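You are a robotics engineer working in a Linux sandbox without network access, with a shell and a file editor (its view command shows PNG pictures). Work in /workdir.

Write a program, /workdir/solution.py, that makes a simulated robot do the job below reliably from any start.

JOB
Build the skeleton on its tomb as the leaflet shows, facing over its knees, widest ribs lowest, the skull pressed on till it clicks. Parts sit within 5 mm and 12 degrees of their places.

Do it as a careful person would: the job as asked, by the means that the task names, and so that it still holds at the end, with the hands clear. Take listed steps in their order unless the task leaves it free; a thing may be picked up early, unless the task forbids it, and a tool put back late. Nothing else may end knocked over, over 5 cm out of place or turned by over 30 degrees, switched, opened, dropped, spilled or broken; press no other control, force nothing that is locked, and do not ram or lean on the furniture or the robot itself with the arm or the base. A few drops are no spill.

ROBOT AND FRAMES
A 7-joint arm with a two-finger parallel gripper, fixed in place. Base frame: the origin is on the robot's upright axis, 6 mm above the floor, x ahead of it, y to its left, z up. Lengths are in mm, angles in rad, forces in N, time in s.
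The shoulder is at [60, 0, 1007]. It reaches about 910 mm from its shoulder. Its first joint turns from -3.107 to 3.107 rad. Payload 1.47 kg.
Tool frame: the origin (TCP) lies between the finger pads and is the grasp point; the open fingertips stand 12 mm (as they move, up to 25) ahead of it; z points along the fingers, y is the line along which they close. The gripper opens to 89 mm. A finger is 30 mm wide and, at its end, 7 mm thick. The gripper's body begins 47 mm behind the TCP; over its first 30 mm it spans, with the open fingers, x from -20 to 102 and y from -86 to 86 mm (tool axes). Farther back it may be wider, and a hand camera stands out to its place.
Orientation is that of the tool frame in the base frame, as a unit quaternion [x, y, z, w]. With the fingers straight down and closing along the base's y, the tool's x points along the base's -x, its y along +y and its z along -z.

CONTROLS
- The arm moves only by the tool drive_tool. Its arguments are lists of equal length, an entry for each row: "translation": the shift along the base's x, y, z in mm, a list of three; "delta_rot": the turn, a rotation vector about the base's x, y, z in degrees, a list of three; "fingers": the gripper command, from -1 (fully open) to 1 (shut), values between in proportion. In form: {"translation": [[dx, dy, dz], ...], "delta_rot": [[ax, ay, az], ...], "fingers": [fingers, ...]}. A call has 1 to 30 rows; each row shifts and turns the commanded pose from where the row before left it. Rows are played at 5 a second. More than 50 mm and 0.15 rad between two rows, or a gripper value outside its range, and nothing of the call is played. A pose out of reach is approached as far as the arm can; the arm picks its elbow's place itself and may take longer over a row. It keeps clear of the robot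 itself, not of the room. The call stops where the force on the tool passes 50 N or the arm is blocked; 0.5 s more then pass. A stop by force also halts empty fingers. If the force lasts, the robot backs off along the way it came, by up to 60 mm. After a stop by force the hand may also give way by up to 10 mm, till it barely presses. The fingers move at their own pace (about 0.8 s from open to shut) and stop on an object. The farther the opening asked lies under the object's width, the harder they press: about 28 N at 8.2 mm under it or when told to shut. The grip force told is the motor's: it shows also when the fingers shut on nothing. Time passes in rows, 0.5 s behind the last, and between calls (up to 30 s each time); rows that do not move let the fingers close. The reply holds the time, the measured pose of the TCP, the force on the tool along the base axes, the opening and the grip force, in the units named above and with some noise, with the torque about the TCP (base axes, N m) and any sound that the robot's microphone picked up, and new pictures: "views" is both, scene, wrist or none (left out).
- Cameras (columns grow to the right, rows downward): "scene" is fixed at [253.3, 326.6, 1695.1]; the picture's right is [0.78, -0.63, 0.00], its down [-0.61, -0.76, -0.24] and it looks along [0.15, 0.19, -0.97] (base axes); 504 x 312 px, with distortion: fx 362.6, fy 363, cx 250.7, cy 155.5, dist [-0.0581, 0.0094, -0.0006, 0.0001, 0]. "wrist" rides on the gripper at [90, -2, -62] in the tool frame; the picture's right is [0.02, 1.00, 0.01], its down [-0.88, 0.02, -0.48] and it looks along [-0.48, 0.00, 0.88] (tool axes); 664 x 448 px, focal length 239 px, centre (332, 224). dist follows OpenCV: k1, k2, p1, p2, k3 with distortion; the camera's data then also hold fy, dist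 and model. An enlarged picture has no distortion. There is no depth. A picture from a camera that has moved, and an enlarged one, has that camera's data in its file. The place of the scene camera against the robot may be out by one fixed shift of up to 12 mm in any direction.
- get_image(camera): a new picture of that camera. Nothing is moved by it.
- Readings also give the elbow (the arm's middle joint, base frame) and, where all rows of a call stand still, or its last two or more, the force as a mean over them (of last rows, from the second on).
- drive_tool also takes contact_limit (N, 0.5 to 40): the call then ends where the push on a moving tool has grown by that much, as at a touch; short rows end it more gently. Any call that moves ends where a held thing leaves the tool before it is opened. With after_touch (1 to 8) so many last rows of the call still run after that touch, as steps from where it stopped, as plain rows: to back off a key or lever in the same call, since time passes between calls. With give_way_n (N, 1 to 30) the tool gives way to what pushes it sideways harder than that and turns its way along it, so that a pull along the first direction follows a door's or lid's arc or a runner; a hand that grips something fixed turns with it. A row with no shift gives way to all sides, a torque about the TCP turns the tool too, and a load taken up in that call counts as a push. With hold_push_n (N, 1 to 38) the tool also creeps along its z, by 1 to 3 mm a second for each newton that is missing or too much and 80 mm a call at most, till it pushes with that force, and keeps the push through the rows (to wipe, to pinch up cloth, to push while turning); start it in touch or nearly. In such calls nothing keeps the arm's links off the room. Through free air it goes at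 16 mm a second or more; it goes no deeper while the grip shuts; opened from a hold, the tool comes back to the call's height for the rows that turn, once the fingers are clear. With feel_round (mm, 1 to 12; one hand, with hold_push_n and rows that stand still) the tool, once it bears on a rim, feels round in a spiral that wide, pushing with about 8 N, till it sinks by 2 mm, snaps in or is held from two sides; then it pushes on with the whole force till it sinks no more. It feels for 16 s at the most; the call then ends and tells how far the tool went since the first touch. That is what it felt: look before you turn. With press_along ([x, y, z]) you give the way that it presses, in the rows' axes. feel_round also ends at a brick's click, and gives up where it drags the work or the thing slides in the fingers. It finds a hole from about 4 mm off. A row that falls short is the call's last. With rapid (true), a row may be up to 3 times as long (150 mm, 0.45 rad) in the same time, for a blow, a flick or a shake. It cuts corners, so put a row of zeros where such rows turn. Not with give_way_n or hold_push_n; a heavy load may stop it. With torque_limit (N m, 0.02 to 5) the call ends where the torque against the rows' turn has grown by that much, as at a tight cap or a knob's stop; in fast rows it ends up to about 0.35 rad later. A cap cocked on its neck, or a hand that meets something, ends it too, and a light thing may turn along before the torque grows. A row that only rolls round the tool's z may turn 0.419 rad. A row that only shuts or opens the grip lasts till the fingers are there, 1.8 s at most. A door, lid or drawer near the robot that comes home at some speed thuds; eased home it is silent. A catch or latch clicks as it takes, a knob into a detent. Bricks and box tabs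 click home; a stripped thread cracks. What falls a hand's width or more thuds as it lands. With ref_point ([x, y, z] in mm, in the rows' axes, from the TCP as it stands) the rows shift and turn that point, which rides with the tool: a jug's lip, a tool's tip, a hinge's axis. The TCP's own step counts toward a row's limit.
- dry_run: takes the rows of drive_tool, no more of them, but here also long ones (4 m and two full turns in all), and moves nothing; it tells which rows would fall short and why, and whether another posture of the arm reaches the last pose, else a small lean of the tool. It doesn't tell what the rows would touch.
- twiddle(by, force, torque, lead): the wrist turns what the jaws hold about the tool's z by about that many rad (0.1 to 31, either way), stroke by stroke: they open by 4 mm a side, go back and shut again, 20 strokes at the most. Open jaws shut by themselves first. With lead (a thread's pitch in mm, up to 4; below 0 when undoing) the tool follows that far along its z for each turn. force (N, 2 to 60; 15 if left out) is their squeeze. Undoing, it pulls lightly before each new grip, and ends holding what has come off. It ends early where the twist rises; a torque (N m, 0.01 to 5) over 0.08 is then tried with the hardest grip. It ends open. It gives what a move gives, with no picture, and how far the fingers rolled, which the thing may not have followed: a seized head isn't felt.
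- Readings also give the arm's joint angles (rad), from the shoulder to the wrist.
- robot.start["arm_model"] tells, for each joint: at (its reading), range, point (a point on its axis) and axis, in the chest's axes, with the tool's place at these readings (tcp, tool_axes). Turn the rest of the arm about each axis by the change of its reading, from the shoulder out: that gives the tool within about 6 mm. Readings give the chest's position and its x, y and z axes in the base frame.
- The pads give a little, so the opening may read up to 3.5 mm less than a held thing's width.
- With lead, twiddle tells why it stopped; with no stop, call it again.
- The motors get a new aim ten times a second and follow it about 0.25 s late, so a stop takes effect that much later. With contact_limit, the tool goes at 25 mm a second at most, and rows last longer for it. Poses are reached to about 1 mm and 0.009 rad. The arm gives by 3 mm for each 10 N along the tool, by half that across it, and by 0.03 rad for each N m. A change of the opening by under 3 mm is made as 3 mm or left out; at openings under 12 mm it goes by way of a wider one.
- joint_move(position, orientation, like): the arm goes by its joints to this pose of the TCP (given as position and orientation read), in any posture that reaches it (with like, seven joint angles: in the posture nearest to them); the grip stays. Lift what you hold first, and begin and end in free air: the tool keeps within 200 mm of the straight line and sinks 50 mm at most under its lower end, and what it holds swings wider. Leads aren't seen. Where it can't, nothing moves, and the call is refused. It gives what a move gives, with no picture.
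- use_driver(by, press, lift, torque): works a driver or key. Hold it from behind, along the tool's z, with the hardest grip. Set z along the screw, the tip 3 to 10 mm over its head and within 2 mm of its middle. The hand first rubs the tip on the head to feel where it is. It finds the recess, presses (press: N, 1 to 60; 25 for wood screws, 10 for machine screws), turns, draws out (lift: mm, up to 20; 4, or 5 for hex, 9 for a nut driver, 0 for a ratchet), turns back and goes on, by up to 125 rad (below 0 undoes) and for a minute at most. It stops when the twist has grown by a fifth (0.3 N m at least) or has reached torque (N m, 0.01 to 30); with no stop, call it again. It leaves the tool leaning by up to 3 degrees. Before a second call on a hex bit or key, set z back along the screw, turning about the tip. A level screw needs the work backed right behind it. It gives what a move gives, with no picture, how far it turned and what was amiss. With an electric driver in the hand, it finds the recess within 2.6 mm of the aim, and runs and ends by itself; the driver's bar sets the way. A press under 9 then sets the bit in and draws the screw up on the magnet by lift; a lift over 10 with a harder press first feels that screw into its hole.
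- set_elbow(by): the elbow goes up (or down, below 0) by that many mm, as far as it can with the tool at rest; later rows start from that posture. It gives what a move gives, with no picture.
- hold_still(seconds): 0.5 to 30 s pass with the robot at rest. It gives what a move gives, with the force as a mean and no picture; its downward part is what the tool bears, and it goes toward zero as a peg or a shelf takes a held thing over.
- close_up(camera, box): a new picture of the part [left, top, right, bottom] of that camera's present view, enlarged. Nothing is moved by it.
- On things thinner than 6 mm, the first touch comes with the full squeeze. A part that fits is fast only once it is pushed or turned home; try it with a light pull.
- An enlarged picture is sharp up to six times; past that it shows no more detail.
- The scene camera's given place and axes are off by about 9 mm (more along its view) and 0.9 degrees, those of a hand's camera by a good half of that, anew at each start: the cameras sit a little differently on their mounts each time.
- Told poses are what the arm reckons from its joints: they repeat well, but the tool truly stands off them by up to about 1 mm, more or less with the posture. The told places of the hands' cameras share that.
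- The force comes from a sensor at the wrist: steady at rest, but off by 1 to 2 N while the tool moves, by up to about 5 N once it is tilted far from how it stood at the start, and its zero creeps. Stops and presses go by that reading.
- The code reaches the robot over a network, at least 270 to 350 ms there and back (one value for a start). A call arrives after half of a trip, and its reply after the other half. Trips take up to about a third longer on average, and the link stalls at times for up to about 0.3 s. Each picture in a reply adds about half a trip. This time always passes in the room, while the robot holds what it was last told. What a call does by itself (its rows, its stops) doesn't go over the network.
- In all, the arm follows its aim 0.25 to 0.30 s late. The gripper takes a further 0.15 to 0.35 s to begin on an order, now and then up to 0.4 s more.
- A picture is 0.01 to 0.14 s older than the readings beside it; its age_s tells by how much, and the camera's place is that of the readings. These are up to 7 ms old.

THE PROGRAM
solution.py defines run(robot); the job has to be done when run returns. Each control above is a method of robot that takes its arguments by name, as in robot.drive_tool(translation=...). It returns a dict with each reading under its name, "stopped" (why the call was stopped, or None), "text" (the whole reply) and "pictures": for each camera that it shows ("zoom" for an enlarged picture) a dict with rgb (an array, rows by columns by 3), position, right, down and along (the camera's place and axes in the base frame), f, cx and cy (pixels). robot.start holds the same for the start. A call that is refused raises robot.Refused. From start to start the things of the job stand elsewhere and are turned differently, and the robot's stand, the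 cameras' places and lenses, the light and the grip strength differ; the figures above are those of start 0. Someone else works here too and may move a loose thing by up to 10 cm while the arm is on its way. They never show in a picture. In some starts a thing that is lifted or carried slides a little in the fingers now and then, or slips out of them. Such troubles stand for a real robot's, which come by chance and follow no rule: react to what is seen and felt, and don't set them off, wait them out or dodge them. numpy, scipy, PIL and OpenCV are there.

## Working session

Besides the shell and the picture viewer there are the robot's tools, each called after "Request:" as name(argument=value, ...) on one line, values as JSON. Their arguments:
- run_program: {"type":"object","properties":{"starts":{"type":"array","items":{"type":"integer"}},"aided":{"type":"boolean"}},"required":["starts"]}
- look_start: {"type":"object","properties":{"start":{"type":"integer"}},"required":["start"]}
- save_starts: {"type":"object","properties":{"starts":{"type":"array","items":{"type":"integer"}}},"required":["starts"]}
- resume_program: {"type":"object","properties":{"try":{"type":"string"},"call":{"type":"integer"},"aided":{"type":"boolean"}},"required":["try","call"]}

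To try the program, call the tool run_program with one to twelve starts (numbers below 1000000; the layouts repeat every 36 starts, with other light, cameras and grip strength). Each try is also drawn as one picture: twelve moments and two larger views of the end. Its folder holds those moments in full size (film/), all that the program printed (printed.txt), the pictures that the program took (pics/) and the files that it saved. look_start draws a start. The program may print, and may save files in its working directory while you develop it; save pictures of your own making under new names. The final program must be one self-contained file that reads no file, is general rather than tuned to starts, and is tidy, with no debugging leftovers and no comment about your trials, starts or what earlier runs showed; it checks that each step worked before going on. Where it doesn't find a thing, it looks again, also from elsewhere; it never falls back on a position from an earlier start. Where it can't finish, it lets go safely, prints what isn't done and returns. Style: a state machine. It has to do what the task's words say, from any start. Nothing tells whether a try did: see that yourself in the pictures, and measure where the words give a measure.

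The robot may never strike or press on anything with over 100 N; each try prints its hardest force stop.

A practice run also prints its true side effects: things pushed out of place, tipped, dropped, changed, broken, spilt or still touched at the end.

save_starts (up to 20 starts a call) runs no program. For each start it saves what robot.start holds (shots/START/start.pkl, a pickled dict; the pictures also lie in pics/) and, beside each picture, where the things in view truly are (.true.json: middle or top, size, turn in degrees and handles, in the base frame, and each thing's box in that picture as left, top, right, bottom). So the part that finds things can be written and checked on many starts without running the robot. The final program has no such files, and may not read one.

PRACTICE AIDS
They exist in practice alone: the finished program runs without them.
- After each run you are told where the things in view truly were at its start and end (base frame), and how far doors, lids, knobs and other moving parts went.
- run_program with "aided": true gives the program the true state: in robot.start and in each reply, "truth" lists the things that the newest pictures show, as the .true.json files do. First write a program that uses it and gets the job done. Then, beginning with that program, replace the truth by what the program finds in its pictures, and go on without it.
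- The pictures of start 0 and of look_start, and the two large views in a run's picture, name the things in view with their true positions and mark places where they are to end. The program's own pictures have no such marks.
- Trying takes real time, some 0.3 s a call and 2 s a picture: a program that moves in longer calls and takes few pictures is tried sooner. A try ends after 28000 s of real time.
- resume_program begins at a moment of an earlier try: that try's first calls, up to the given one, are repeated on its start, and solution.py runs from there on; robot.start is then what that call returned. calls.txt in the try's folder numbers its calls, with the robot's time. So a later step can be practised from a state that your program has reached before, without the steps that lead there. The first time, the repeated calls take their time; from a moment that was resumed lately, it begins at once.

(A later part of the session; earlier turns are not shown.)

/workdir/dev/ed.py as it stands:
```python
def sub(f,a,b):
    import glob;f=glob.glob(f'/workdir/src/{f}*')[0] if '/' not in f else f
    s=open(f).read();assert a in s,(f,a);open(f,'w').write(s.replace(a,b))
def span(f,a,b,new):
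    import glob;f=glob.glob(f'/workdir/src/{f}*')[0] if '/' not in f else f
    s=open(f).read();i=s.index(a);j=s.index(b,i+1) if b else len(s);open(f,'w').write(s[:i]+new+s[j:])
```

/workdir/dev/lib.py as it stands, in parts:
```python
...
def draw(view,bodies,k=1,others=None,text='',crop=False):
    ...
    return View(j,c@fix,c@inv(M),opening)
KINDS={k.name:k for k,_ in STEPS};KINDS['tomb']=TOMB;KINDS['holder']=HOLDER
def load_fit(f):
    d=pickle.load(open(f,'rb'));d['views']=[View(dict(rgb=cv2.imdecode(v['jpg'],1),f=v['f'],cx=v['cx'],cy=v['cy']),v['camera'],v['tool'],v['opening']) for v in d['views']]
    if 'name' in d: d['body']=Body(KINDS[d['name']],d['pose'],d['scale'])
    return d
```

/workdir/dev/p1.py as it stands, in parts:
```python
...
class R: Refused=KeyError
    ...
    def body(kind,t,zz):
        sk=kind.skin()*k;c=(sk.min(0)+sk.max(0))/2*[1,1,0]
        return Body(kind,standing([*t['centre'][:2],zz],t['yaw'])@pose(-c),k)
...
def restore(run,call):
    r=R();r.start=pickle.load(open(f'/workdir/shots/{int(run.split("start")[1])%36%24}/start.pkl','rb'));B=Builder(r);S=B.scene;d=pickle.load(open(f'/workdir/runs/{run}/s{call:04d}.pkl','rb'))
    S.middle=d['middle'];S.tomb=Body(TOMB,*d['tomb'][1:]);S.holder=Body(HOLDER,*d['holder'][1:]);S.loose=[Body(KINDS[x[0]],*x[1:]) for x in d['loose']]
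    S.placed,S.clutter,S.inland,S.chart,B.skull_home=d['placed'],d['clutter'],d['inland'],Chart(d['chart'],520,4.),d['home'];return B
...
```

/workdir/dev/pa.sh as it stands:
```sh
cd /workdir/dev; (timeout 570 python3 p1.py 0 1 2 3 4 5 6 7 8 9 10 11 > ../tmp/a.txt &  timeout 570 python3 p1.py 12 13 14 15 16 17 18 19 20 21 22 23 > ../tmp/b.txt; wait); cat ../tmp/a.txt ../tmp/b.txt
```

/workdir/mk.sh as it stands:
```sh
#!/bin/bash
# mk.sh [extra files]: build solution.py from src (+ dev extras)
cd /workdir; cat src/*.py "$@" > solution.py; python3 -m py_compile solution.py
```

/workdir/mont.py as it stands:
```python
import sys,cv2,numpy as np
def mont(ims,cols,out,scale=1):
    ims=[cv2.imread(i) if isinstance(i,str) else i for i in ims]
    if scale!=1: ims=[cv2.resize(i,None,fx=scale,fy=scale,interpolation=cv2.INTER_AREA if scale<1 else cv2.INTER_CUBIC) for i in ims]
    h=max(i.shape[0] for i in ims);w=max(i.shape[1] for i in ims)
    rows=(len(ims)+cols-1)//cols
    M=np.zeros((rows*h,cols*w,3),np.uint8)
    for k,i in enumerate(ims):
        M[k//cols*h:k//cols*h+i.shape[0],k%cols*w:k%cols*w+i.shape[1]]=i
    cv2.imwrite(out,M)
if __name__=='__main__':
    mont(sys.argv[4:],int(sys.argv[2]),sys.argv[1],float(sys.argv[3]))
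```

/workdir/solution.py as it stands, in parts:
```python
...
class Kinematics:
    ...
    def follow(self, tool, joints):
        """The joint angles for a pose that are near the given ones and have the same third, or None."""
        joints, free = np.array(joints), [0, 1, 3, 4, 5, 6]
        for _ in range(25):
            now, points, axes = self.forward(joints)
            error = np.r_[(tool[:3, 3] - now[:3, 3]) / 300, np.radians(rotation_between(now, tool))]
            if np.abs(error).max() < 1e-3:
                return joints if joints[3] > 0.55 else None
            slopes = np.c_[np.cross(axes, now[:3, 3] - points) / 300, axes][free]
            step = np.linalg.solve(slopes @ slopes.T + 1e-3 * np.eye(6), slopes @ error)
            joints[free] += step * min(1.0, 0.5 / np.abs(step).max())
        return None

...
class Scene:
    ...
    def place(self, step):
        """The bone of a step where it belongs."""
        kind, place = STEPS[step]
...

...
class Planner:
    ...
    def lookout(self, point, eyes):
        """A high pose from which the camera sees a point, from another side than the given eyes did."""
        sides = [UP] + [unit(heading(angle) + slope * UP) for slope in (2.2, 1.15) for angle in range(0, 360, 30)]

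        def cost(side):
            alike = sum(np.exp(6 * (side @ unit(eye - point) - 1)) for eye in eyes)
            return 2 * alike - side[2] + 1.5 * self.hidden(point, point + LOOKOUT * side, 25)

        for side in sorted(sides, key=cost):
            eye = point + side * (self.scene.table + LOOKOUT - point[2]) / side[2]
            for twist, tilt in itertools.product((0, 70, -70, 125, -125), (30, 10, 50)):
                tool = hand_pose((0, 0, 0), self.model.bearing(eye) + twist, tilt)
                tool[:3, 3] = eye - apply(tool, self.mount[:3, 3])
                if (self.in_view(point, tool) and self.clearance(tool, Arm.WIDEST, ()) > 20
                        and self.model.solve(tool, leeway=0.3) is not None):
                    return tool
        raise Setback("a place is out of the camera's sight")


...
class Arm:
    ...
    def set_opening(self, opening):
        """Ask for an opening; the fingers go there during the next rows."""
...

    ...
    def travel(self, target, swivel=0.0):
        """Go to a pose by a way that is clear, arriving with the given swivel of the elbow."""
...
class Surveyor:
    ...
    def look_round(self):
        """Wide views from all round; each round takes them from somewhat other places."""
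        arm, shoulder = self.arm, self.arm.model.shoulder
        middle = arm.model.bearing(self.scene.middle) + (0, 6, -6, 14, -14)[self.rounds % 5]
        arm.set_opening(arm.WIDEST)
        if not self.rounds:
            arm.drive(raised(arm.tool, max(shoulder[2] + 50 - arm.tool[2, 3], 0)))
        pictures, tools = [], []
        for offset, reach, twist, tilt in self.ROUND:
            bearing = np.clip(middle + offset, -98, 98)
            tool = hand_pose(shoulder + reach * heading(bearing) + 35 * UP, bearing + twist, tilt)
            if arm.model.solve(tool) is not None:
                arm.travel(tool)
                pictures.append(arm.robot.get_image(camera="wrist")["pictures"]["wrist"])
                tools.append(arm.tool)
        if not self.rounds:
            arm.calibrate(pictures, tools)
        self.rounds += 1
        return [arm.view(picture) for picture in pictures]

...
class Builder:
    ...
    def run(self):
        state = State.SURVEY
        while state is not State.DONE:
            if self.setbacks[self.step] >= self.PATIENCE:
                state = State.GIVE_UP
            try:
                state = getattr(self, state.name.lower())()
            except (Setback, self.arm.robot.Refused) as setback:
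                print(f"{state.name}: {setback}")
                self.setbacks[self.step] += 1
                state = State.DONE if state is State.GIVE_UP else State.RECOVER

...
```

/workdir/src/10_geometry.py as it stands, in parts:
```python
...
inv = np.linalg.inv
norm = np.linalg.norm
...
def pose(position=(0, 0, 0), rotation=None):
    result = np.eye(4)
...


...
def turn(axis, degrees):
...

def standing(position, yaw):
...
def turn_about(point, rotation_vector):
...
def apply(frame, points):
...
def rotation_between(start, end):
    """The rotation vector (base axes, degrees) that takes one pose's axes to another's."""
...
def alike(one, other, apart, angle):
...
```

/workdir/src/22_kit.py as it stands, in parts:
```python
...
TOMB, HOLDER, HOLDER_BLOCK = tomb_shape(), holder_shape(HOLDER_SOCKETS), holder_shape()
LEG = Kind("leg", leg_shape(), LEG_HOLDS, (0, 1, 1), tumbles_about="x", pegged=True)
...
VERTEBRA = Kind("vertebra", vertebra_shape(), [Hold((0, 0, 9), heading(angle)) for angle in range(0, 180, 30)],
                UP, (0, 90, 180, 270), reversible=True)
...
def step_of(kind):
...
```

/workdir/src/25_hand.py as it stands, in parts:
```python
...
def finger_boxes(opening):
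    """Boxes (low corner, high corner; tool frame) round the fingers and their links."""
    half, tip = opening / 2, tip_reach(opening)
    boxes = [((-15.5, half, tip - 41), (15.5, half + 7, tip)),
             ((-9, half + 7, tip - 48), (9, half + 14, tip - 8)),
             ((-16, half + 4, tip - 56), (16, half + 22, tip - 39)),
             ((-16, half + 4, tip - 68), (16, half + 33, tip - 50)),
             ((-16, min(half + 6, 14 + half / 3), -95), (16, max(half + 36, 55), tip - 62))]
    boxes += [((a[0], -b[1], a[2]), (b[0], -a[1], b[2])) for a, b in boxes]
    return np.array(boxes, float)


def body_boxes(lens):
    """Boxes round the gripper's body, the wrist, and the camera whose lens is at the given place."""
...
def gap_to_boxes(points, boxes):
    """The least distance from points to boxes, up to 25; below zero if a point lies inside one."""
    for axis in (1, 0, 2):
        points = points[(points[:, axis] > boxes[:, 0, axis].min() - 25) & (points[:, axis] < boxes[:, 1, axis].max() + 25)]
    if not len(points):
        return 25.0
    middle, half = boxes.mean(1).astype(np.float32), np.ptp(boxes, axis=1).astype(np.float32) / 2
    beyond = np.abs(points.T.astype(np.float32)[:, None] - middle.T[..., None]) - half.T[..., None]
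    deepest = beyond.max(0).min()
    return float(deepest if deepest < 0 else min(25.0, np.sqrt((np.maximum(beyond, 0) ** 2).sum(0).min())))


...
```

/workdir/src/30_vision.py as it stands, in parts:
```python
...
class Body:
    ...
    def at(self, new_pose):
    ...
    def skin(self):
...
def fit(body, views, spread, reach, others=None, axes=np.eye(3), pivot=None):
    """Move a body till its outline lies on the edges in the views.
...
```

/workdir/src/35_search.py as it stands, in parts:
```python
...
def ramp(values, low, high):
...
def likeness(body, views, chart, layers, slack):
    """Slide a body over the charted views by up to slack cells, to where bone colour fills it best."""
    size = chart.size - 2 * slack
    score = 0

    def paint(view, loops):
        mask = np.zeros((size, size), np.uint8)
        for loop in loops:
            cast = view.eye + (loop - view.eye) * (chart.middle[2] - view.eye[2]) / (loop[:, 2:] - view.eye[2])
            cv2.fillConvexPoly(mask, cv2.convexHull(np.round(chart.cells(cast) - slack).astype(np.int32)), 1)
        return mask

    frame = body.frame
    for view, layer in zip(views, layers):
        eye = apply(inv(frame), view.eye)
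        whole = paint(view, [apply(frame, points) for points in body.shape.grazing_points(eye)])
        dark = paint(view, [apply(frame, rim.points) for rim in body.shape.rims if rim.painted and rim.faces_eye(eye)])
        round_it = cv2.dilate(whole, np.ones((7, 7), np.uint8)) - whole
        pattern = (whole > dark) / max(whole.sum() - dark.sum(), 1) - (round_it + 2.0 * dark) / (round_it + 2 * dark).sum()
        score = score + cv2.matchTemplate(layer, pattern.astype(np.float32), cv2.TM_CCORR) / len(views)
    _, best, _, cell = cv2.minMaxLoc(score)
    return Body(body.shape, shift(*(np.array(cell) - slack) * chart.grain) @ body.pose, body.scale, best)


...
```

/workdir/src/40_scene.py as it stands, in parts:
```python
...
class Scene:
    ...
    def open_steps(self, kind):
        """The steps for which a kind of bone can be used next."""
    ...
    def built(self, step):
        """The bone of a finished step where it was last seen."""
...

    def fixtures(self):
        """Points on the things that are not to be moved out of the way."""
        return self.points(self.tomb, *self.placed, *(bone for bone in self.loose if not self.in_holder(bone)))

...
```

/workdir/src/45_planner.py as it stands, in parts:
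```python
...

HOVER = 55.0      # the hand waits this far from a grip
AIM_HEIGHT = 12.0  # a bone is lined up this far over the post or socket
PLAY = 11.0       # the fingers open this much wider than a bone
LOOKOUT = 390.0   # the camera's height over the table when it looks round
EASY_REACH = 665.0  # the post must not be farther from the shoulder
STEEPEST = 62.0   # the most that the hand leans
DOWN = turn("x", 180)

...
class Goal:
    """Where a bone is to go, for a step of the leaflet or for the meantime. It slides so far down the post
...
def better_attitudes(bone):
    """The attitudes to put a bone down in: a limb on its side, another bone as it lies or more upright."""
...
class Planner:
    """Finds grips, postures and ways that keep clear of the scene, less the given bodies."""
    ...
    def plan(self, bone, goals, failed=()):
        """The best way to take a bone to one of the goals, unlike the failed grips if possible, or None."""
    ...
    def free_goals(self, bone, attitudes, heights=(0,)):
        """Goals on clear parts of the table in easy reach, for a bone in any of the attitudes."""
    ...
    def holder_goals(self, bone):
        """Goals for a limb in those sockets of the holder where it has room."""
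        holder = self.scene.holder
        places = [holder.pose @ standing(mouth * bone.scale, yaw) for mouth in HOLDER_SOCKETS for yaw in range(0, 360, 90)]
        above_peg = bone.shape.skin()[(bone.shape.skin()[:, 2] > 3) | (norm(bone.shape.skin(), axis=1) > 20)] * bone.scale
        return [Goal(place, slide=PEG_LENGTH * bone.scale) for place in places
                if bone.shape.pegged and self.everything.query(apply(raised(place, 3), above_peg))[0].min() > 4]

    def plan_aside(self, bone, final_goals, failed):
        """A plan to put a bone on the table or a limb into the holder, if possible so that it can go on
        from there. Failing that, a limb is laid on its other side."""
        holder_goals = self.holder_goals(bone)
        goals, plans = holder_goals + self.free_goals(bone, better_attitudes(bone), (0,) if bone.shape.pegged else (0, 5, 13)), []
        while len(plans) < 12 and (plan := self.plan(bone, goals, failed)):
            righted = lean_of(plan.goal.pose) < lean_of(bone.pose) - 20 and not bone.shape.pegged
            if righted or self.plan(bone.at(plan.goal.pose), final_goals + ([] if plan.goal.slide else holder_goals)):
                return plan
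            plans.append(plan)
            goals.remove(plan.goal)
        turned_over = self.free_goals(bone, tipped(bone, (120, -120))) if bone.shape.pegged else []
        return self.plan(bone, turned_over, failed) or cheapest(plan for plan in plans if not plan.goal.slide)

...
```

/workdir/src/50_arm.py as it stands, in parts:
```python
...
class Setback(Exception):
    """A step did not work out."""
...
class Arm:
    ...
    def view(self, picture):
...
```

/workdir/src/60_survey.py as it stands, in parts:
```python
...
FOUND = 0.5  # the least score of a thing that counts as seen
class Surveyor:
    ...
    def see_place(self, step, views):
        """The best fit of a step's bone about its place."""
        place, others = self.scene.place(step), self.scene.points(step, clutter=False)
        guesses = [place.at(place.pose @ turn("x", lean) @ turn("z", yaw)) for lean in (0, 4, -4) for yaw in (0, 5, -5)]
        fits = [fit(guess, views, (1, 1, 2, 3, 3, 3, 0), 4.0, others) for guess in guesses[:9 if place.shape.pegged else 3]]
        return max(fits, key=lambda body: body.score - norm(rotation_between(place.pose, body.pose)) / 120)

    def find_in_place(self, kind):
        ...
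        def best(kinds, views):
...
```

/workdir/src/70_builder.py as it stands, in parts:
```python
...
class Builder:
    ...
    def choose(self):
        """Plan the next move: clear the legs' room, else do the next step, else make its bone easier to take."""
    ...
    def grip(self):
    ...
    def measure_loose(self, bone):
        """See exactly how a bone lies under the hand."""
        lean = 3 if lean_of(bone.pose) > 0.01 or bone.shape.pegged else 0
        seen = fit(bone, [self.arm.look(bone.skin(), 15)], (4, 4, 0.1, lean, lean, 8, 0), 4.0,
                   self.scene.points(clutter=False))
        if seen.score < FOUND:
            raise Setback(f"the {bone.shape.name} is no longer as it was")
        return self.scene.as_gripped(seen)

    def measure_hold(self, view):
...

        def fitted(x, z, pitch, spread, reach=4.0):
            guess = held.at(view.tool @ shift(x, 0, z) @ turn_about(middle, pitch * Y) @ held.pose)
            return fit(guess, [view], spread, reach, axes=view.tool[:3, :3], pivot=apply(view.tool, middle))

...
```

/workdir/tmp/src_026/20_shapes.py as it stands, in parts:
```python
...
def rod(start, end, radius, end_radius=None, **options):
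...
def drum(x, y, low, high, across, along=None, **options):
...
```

View /workdir/tmp/m.png

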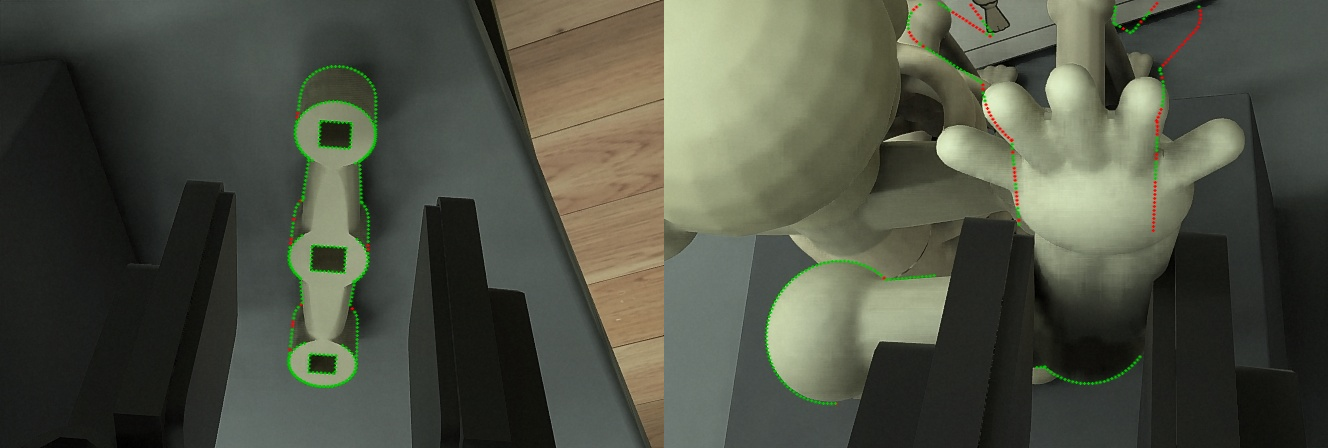

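```bash
cd /workdir/dev && cat > t2.py <<'E'
from p1 import *
B=restore('031_start2',471);B.choose();p=B.plan;d=load_fit('../runs/031_start2/f087.pkl');tool=d['out']@p.grip.tool;S=B.scene
print(p.cost,tool[:3,3])
boxes=np.r_[finger_boxes(p.grip.opening),body_boxes(B.arm.mount[:3,3])]
things={'tomb':S.tomb.skin(),'clutter':S.clutter,**{f'step{k}':S.built(k).skin() for k in S.placed}}
for n,P in things.items():
    loc=apply(inv(tool),P);g=[gap_to_boxes(loc,b[None]) for b in boxes];k=int(np.argmin(g))
    if g[k]<15:
        q=np.array([gap_to_boxes(x[None],boxes[k][None]) for x in loc]);print(n,k,round(g[k],1),loc[q.argmin()],boxes[k].ravel())
d=load_fit('../runs/031_start2/f168.pkl');b=d['body'];v=d['views'][0];A=d['axes'];R=[]
for x in range(-12,13,4):
  for z in range(-12,13,4):
    for a in range(-48,49,12):
        g=b.at(pose(A@(x,0,z))@turn_about(d['pivot'],a*A[:,1])@b.pose);r=fit(g,[v],(3,1,3,3,8,5,0),4.,None,A,d['pivot']);R.append((r.score,x,z,a,r))
R.sort(key=lambda r:-r[0])
for s,x,z,a,r in R[:12]: print(round(s,2),x,z,a,(apply(r.pose@inv(b.pose),d['pivot'])-d['pivot'])@A,rotation_between(b.pose,r.pose)@A)
mont([draw(v,[b]),draw(v,[R[0][-1]])],2,'../tmp/m.png')
E
python3 t2.py
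```

```text
7.050939860004357 [722.09 208.4  757.  ]
tomb 9 2.1 [-16.58 -57.03 -38.64] [-16.   -55.   -95.    16.   -18.63 -37.22]
0.97 -8 12 0 [-0.04  1.59 -0.24] [ 0.12 -0.84  3.24]
0.71 -12 -8 36 [ -6.42   2.81 -13.35] [11.48 43.57 -6.02]
0.7 8 4 -24 [5.6  0.34 2.98] [-11.1  -23.25   3.35]
0.7 -12 -12 24 [-11.95  -0.31 -14.46] [-7.21 28.9   6.14]
0.68 -8 -12 36 [ -3.01   0.77 -17.12] [  8.76  43.04 -10.72]
0.68 0 8 -12 [ 5.69 -0.03 -0.51] [ -7.94 -13.61   1.41]
0.68 4 8 -24 [4.87 0.33 3.86] [-11.21 -24.03   3.82]
0.67 -8 4 12 [-1.43  1.06 -4.1 ] [ 3.   11.53  0.19]
0.67 0 12 -24 [4.68 0.33 3.88] [-10.97 -23.6    3.79]
0.67 0 -8 12 [ 0.04 -0.76 -7.61] [ 1.   15.1  -3.59]
0.67 -12 -12 36 [ -8.4    2.58 -10.64] [ 8.36 37.16 -1.67]
0.67 8 -4 -12 [ 5.97  0.   -0.78] [ -7.92 -13.53   1.3 ]
```

View /workdir/tmp/m.png

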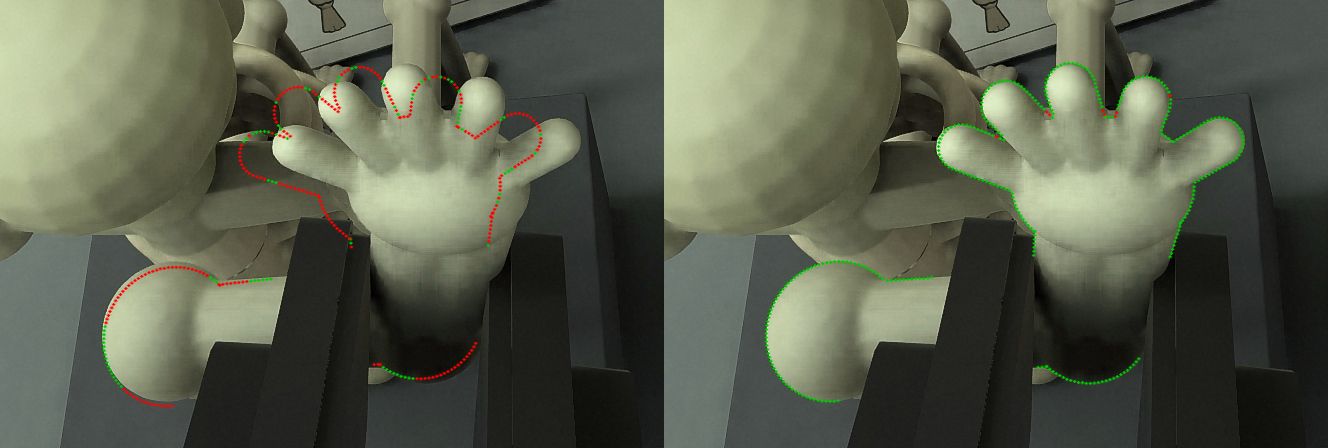

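```bash
cd /workdir/dev && python3 - <<'E'
from ed import *
sub('25_hand','max(half + 36, 55)','max(half + 42, 57)')
E
cat > t3.py <<'E'
from lib import *
import re
cases=[('024_start2',83),('026_start2',80),('029_start14',84),('031_start14',78),('031_start2',168),('028_start19',169),('027_start19',249),('027_start11',86),('027_start11',131),('024_start4',105),('031_start20',94),('027_start12',62),('028_start12',43)]
for run,n in cases[int(sys.argv[1])::2]:
    while load_fit(f'../runs/{run}/f{n-1:03d}.pkl')['who']=='measure_hold': n-=1
    d=load_fit(f'../runs/{run}/f{n:03d}.pkl');b=d['body'];v=d['views'][0];A=d['axes'];R=[];rng=np.random.default_rng(0);t=time.time()
    play=0 if b.shape.pegged else 2
    for k in range(120):
        e=rng.normal(size=6)*(4,1,5,2.5,22*(k>=60),3)*((k%60+1)/60*1.5)**np.array([1,0,1,0,1,0])
        g=b.at(pose(A@e[:3])@turn_about(d['pivot'],A@e[3:])@b.pose);R.append(fit(g,[v],(3,1,3,3,8 if k>=60 else 4*play,5,0),4.,None,A,d['pivot']))
    r=max(R,key=lambda r:r.score);hits=[k for k,x in enumerate(R) if x.score>r.score-.08]
    print(run,n,d['name'],round(r.score,2),(apply(r.pose@inv(b.pose),d['pivot'])-d['pivot'])@A,rotation_between(b.pose,r.pose)@A,hits[:3],len(hits),'wrong',round(max([x.score for x in R if not alike(x.pose,r.pose,2.5,6)]+[0]),2),f'{time.time()-t:.0f}s')
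E
(python3 t3.py 0 > ../tmp/a.txt & python3 t3.py 1 > ../tmp/b.txt; wait); cat ../tmp/a.txt ../tmp/b.txt | sed -E 's/ +/ /g'
```

```text
024_start2 75 narrow ribs 0.96 [ 5.11 0.19 -0.93] [-0.16 -0.41 -0.1 ] [7, 8, 10] 29 wrong 0.56 8s
029_start14 62 wide ribs 0.93 [-2.54 -0.78 -5.71] [-0.31 -0.03 0.21] [18, 21, 24] 16 wrong 0.55 7s
031_start2 168 arm 0.97 [ 0.03 1.6 -0.31] [ 0.14 -0.8 3.21] [60, 62, 63] 5 wrong 0.67 4s
027_start19 241 arm 0.96 [-0.44 0.03 2.51] [-9.6 16.56 1.53] [82] 1 wrong 0.87 3s
027_start11 130 arm 0.87 [-0.66 1.29 -0.04] [-0.12 -0.13 2.31] [0, 1, 3] 38 wrong 0.5 3s
031_start20 72 narrow ribs 0.94 [-3.08 0.12 -0.54] [-0.21 -1.36 -0.06] [0, 1, 2] 42 wrong 0.44 7s
028_start12 36 vertebra 0.7 [ 0.35 0.07 -0.41] [-0.21 -0.18 0.29] [0, 1, 2] 50 wrong 0.63 3s
026_start2 58 wide ribs 0.95 [-3.14 1.24 -3.75] [-0.47 -1.73 3.75] [16, 18, 21] 25 wrong 0.5 7s
031_start14 77 narrow ribs 0.95 [-3.02 -0.48 -1. ] [-0.03 -1.15 0.02] [0, 1, 2] 40 wrong 0.45 7s
028_start19 166 arm 0.88 [0.16 1.52 0.65] [-0.35 0.03 2.14] [0, 1, 3] 36 wrong 0.54 3s
027_start11 85 shoulder bone 0.94 [-0.49 0.32 -0.36] [ 2.37 0.09 -4.69] [9, 13, 20] 13 wrong 0.68 3s
024_start4 101 arm 0.95 [-0.78 0.01 1.29] [-5.34 1.23 1.34] [0, 1, 4] 26 wrong 0.84 2s
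027_start12 36 vertebra 0.75 [-3.21 -1.25 2.58] [ 2.13 -7.28 5.63] [0, 1, 2] 50 wrong 0.7 3s
```

```bash
cd /workdir/dev && python3 - <<'E'
from ed import *
span('70_builder','        def fitted(x, z, pitch','        if seen.score < FOUND:\n            raise Setback(f"the {seen.shape.name} is not seen well','''        def fitted(offset, spread, reach):
            guess = held.at(view.tool @ pose(offset[:3]) @ turn_about(middle, offset[3:]) @ held.pose)
            return fit(guess, [view], spread, reach, axes=view.tool[:3, :3], pivot=apply(view.tool, middle))

        seen, dice = fitted(np.zeros(6), (0.4, 1, 0.4, 2, play, 4, 0), 2.0), np.random.default_rng(0)
        for count, (tips, far) in enumerate(itertools.product((False, True), np.linspace(0, 1.5, 70))):
            if count and seen.score > 0.8:
                break
            offset = dice.normal(size=6) * (4 * far, 1, 5 * far, 2.5, 22 * far * tips, 3) * (far > 0)
            slid = fitted(offset, (3, 1, 3, 3, 8 if tips or play else 0, 5, 0), 4.0)
            if slid.score > seen.score + (0.1 if count else 0.05):
                seen = slid
''')
E
bash pa.sh; cd ..; for s in 17 21; do grep -B7 -A40 "did not close" runs/031_start$s/log.txt | grep -E 'plan|measure_loose|drive|!!|spot' | sed -E 's/ +/ /g' | cut -c1-120 | head -9; done
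```

```text
0 r619 5/6 5/6 40/7s 40/4 40/4 5/6 0/7 0/7 5/5 10/14 0/11 5/14 26s
1 r475 ASIDE:vert 5/7 5/6 40/9 40/5 40/5 15/4 5/7 0/8 5/6 10/14s 0/11 5/14 38s
2 r644 5/4/6s 5/3s 40/8 40/5 35/5 25/6 5/7 0/8 NUDGE 10/5/6 0/14 0/11 0/14 31s
3 r486 5/6 5/6 45/7s 40/5 35/5 10/6 5/6 5/6 0/7 0/14 0/11 0/14 27s
4 r632 5/7 5/6 35/9s 40/5 10/5/8D 20/5 5/7 5/7 0/7 0/14 20/11/5 5/14/4 94s
5 r576 5/6 5/6 40/8s 40/5 30/5 15/5 5/6 5/6 0/7 0/14 0/11 0/14 32s
6 r577 ASIDE:vert 0/5/4 0/5 5/6/12D 40/5 35/5 15/6 5/7 5/7 0/7 10/14 5/11 0/14 36s
7 r438 5/7 5/6 30/7 40/5 0/8/9D 45/5/6 5/7 5/7 5/6 10/14s 0/11 0/14 34s
8 r541 TOMB(28,0,s0.96) 5/6 5/6 35/10/4s 35/4 30/5 5/6 0/7 0/7 0/6 0/14s 0/11 0/14s 36s
9 r452 5/5 5/5 40/9 35/4 25/5 5/6 0/7 5/6 0/6 0/14 0/14 5/14 34s
10 r537 TOMB(46,27,s1.08) 5/7 5/7 40/9/5 40/6 40/6 15/5 5/7 20/5 0/7 5/14 0/8s 0/14 45s
11 r554 5/7 5/6 40/8 40/5 35/5 30/6 5/7 5/7 10/4s 10/11s 5/11 0/14 26s
12 r559 5/5 5/5 35/7 35/4 25/5 5/6 0/7 0/7 0/6 5/14 0/14 0/14 31s
13 r540 ASIDE:shou 5/5 5/5 35/9/4s 35/4 25/5 5/6 0/7 0/7 0/6 0/14 0/11s 0/14 36s
14 r522 5/7 0/5 35/8 40/5 40/5 15/6 5/7 5/7 5/6 0/14 0/8s 0/14 35s
15 r564 5/6 5/5 40/9 35/4 30/5 5/6 0/7 0/7 0/6 0/14 0/11 0/14 31s
16 r627 5/7 5/6 40/8 40/5 35/5 10/6 5/7 5/6 0/7 0/14 5/11 0/14 28s
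17 r501 ASIDE:narr 5/7/4s 5/7s 40/9 40/5 35/5 30/6 0/8 0/8 0/7 0/14 5/11 0/14 29s
18 r507 ASIDE:wide 0/5 5/6 10/8/12D 40/5 35/5 15/6s 5/7 5/7 0/7 5/5 5/11 0/14 36s
19 r467 5/6 5/6 30/6s 40/5 35/5 15/5 15/5 5/6 5/5 0/14 0/11 5/14s 42s
20 r592 5/5 5/5 35/7s 35/4 25/5 5/6 5/6 0/7 0/6 0/14 0/14/10 56/5/13 64s
21 r526 TOMB(36,0,s1.02) 5/6 5/6 30/8 40/5 45/5 15/5 5/7 5/7 0/7 0/14s 0/8s 0/14 38s
22 r568 5/6 0/4 35/9 40/5 35/5 15/5 5/7 5/7 0/7 10/14s 0/11 0/14 24s
23 r472 5/5 5/5 35/7 35/4 30/5 5/6 0/7 0/7 0/6 15/14s 5/11 0/14 21s
 plan narrow ribs w 42.8 mid [-5. 0. 18.7] lean 20/20 sw -0.7/0.0 aside 31 to None cost 3.20 x [-0.9 0. 0.3]
 fit#8 measure_loose narrow ribs 0.95 d [-0.7 -0.7 0.1] r [ 0. 0. -0.3] 
 drive True err [ 0.3 -0.5 -0.1] F [ 0. 0.1 -1. ] op 54.0
 drive True err [-0.1 -0.1 0.4] F [-0. 0. -0.7] op 0.0
 !! Setback('the fingers did not close on the narrow ribs')
 drive True err [-0.1 -0.1 0.3] F [-0.1 -0.1 -0.8] op 0.0
 drive True err [-0.1 -0.1 0.3] F [-0. 0. -0.8] op 30.0
 spot [489.3 523.2 749. ] narrow ribs 0.69 [487. 525.1 748.2] yaw 74 lean 0
 plan leg w 12.1 mid [ 0. 0. 20.2] lean 3/0 sw 0.0/0.7 aside 15 to 1 cost 4.22 x [0. 1. 0.]
 plan wide ribs w 58.8 mid [-5. 0. 15.7] lean 15/15 sw 0.0/0.0 aside 18 to 5 cost 2.21 x [0. 1. 0.3]
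 fit#96 measure_loose wide ribs 0.95 d [-0.2 0.5 0.2] r [ 0. 0. -0.] 
 drive True err [0.4 1.1 0.6] F [-0.3 -0.1 -0. ] op 70.1
 drive True err [0.5 1.1 0.6] F [-0.4 -0.4 0.7] op 0.0
 !! Setback('the fingers did not close on the wide ribs')
 drive True err [0.5 1.1 0.6] F [-0.5 -0.6 0.9] op 0.0
 drive True err [0.6 1.1 1.1] F [-0.3 -0.2 1.8] op 30.1
 spot [419.7 243.8 739.7] wide ribs 0.91 [418.2 245.5 739.8] yaw 35 lean 0
 plan wide ribs w 58.8 mid [-9. 0. 16.] lean 35/35 sw 0.0/0.0 aside 22 to 5 cost 2.51 x [0. 0.8 0.6]
```

```bash
cd /workdir/dev && python3 - <<'E'
from ed import *
sub('45_planner','''        raise Setback("a place is out of the camera's sight")''','''        return None''')
sub('45_planner','''from another side than the given eyes did."""''','''from another side than the given eyes did, or None."""''')
sub('60_survey','''                arm.set_opening(arm.WIDEST)
                arm.travel(planner.lookout(middle, [view.eye for view in views]))
''','''                lookout = planner.lookout(middle, [view.eye for view in views])
                if lookout is not None:
                    arm.set_opening(arm.WIDEST)
                    arm.travel(lookout)
''')
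for a in('wide','middle','narrow'): sub('22_kit',f'"{a} ribs"',f'"{a} rib ring"')
sub('70_builder','''            except (Setback, self.arm.robot.Refused) as setback:
''','''            except Exception as setback:  # whatever went wrong, the hand has to let go and get clear
''')
open('/workdir/src/00_about.py','w').write('''"""Builds the skeleton kit on its tomb.

The hand camera finds the tomb, the limb holder and the bones by fitting their shapes to the edges
in its pictures. For each step of the leaflet a grip and a clear way are planned; the bone is seen
again under the hand, in the fingers and in its place. After a setback the table is looked over anew.
The state machine, Builder, is at the end of the file.
"""

''')
E
sed -i "s/KINDS\['tomb'\]=TOMB/KINDS.update({'wide ribs':WIDE_RIBS,'middle ribs':MIDDLE_RIBS,'narrow ribs':NARROW_RIBS});KINDS['tomb']=TOMB/" lib.py
cd ..; ./mk.sh; awk 'length>120{print FILENAME":"FNR": "$0}' src/*.py; python3 -m pyflakes solution.py 2>&1 | head
```

```text
src/22_kit.py:70:         solids += [drum(side * 34, 0, 0, 13, 8.15), rod((side * 6, 0, 6.5), (side * 28, 0, 6.5), (1, 7, 6.5), (1, 5, 6.4))]
src/22_kit.py:117:                 tips += [turn("x", lean) @ turn("z", angle) for lean in range(25, 180, 26) for angle in range(0, 360, 30)]
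src/25_hand.py:34:         points = points[(points[:, axis] > boxes[:, 0, axis].min() - 25) & (points[:, axis] < boxes[:, 1, axis].max() + 25)]
src/35_search.py:199:         pattern = (whole > dark) / max(whole.sum() - dark.sum(), 1) - (round_it + 2.0 * dark) / (round_it + 2 * dark).sum()
src/35_search.py:228:     best.score *= ramp(likeness(best, views, chart, layers, 1).score, *((0.45, 0.7) if kind is VERTEBRA else (0.05, 0.3)))
src/40_scene.py:60:         legs = [self.place(step).skin() for step, (kind, _) in enumerate(STEPS) if kind is LEG and step not in self.placed]
src/45_planner.py:76:         held = pose(np.array(point) * bone.scale, np.c_[sideways, across, np.cross(sideways, across)]) @ turn("y", angle)
src/45_planner.py:226:         places = [holder.pose @ standing(mouth * bone.scale, yaw) for mouth in HOLDER_SOCKETS for yaw in range(0, 360, 90)]
src/45_planner.py:227:         above_peg = bone.shape.skin()[(bone.shape.skin()[:, 2] > 3) | (norm(bone.shape.skin(), axis=1) > 20)] * bone.scale
src/45_planner.py:235:         goals, plans = holder_goals + self.free_goals(bone, better_attitudes(bone), (0,) if bone.shape.pegged else (0, 5, 13)), []
src/45_planner.py:251:         bulk = np.vstack([tomb.skin()[TOMB.skin()[:, 2] < 1]] + [scene.built(step).skin() for step in scene.placed])[::2]
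src/45_planner.py:317:         ways = [[tool, pose(max(rise, 0) * UP + length * outward) @ tool] for length in (0, -40, 40, -80, 100, -140, -200)]
src/50_arm.py:127:             raise Setback("the bone has slipped out" if len(load) and not self.held else "the hand was stopped on its way")
src/60_survey.py:92:         fits = [fit(guess, views, (1, 1, 2, 3, 3, 3, 0), 4.0, others) for guess in guesses[:9 if place.shape.pegged else 3]]
src/70_builder.py:314:         return gap < 6 or not Planner(self.arm, self.scene, bone, reserved=room).plan(bone, self.goals(step_of(bone.shape)))
python3.13: No module named pyflakes
```

```bash
cd /workdir/dev && python3 - <<'E'
from ed import *
sub('22_kit','''        solids += [drum(side * 34, 0, 0, 13, 8.15), rod(''','''        solids += [drum(side * 34, 0, 0, 13, 8.15),
                   rod(''')
sub('22_kit','''turn("z", angle) for lean in range(25''','''turn("z", angle)
                         for lean in range(25''')
sub('25_hand','''    for axis in (1, 0, 2):
        points = points[(points[:, axis] > boxes[:, 0, axis].min() - 25) & (points[:, axis] < boxes[:, 1, axis].max() + 25)]
''','''    low, high = boxes[:, 0].min(0) - 25, boxes[:, 1].max(0) + 25
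    for axis in (1, 0, 2):
        points = points[(points[:, axis] > low[axis]) & (points[:, axis] < high[axis])]
''')
span('35_search','        round_it = cv2.dilate','        score = score + cv2.matchT','''        no_bone = cv2.dilate(whole, np.ones((7, 7), np.uint8)) - whole + 2.0 * dark
        pattern = (whole > dark) / max(whole.sum() - dark.sum(), 1) - no_bone / no_bone.sum()
''')
sub('35_search','''    best.score *= ramp(likeness(best, views, chart, layers, 1).score, *((0.45, 0.7) if kind is VERTEBRA else (0.05, 0.3)))
''','''    unlike, like = (0.45, 0.7) if kind is VERTEBRA else (0.05, 0.3)
    best.score *= ramp(likeness(best, views, chart, layers, 1).score, unlike, like)
''')
span('40_scene','        legs = [self.place(step).skin()','\n    def fixtures','''        return np.vstack([self.place(step).skin() for step in self.open_steps(LEG)] + [np.zeros((0, 3))])
''')
sub('45_planner','''        held = pose(np.array(point) * bone.scale, np.c_[sideways, across, np.cross(sideways, across)]) @ turn("y", angle)
''','''        axes = np.c_[sideways, across, np.cross(sideways, across)]
        held = pose(np.array(point) * bone.scale, axes) @ turn("y", angle)
''')
span('45_planner','        holder = self.scene.holder\n        places','        return [Goal(place, slide','''        holder, skin = self.scene.holder, bone.shape.skin()
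        places = [holder.pose @ standing(mouth * bone.scale, yaw)
                  for mouth in HOLDER_SOCKETS for yaw in range(0, 360, 90)]
        above_peg = skin[(skin[:, 2] > 3) | (norm(skin, axis=1) > 20)] * bone.scale
''')
sub('45_planner','''        holder_goals = self.holder_goals(bone)
        goals, plans = holder_goals + self.free_goals(bone, better_attitudes(bone), (0,) if bone.shape.pegged else (0, 5, 13)), []
''','''        holder_goals, plans = self.holder_goals(bone), []
        goals = holder_goals + self.free_goals(bone, better_attitudes(bone), (0,) if bone.shape.pegged else (0, 5, 13))
''')
sub('45_planner','''        bulk = np.vstack([tomb.skin()[TOMB.skin()[:, 2] < 1]] + [scene.built(step).skin() for step in scene.placed])[::2]
''','''        foot = tomb.skin()[TOMB.skin()[:, 2] < 1]
        bulk = np.vstack([foot] + [scene.built(step).skin() for step in scene.placed])[::2]
''')
sub('45_planner','''outward) @ tool] for length in (0, -40''','''outward) @ tool]
                for length in (0, -40''')
sub('50_arm','''            raise Setback("the bone has slipped out" if len(load) and not self.held else "the hand was stopped on its way")
''','''            lost = len(load) and not self.held
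            raise Setback("the bone has slipped out" if lost else "the hand was stopped on its way")
''')
span('60_survey','        guesses = [place.at(place.pose @ turn("x", lean)','        return max(fits, key=lambda body: body.score - norm','''        guesses = [place.at(place.pose @ turn("x", lean) @ turn("z", yaw))
                   for lean in ((0, 4, -4) if place.shape.pegged else (0,)) for yaw in (0, 5, -5)]
        fits = [fit(guess, views, (1, 1, 2, 3, 3, 3, 0), 4.0, others) for guess in guesses]
''')
sub('70_builder','''        return gap < 6 or not Planner(self.arm, self.scene, bone, reserved=room).plan(bone, self.goals(step_of(bone.shape)))
''','''        with_legs = Planner(self.arm, self.scene, bone, reserved=room)
        return gap < 6 or not with_legs.plan(bone, self.goals(step_of(bone.shape)))
''')
sub('45_planner','''HOVER = 55.0      # the hand waits this far from a grip
AIM_HEIGHT = 12.0  # a bone is lined up this far over the post or socket
PLAY = 11.0       # the fingers open this much wider than a bone
LOOKOUT = 390.0   # the camera's height over the table when it looks round
EASY_REACH = 665.0  # the post must not be farther from the shoulder
STEEPEST = 62.0   # the most that the hand leans
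''','''HOVER = 55.0        # the hand waits this far from a grip
AIM_HEIGHT = 12.0   # a bone is lined up this far over the post or socket
PLAY = 11.0         # the fingers open this much wider than a bone
LOOKOUT = 390.0     # the camera's height over the table when it looks round
EASY_REACH = 665.0  # the post must not be farther from the shoulder
STEEPEST = 62.0     # the most that the hand leans
''')
E
cd ..; ./mk.sh dev/dbg.py; awk 'length>120{print FILENAME":"FNR": "$0}' src/*.py; cp -r src tmp/src_032
```

```text
(no output)
```

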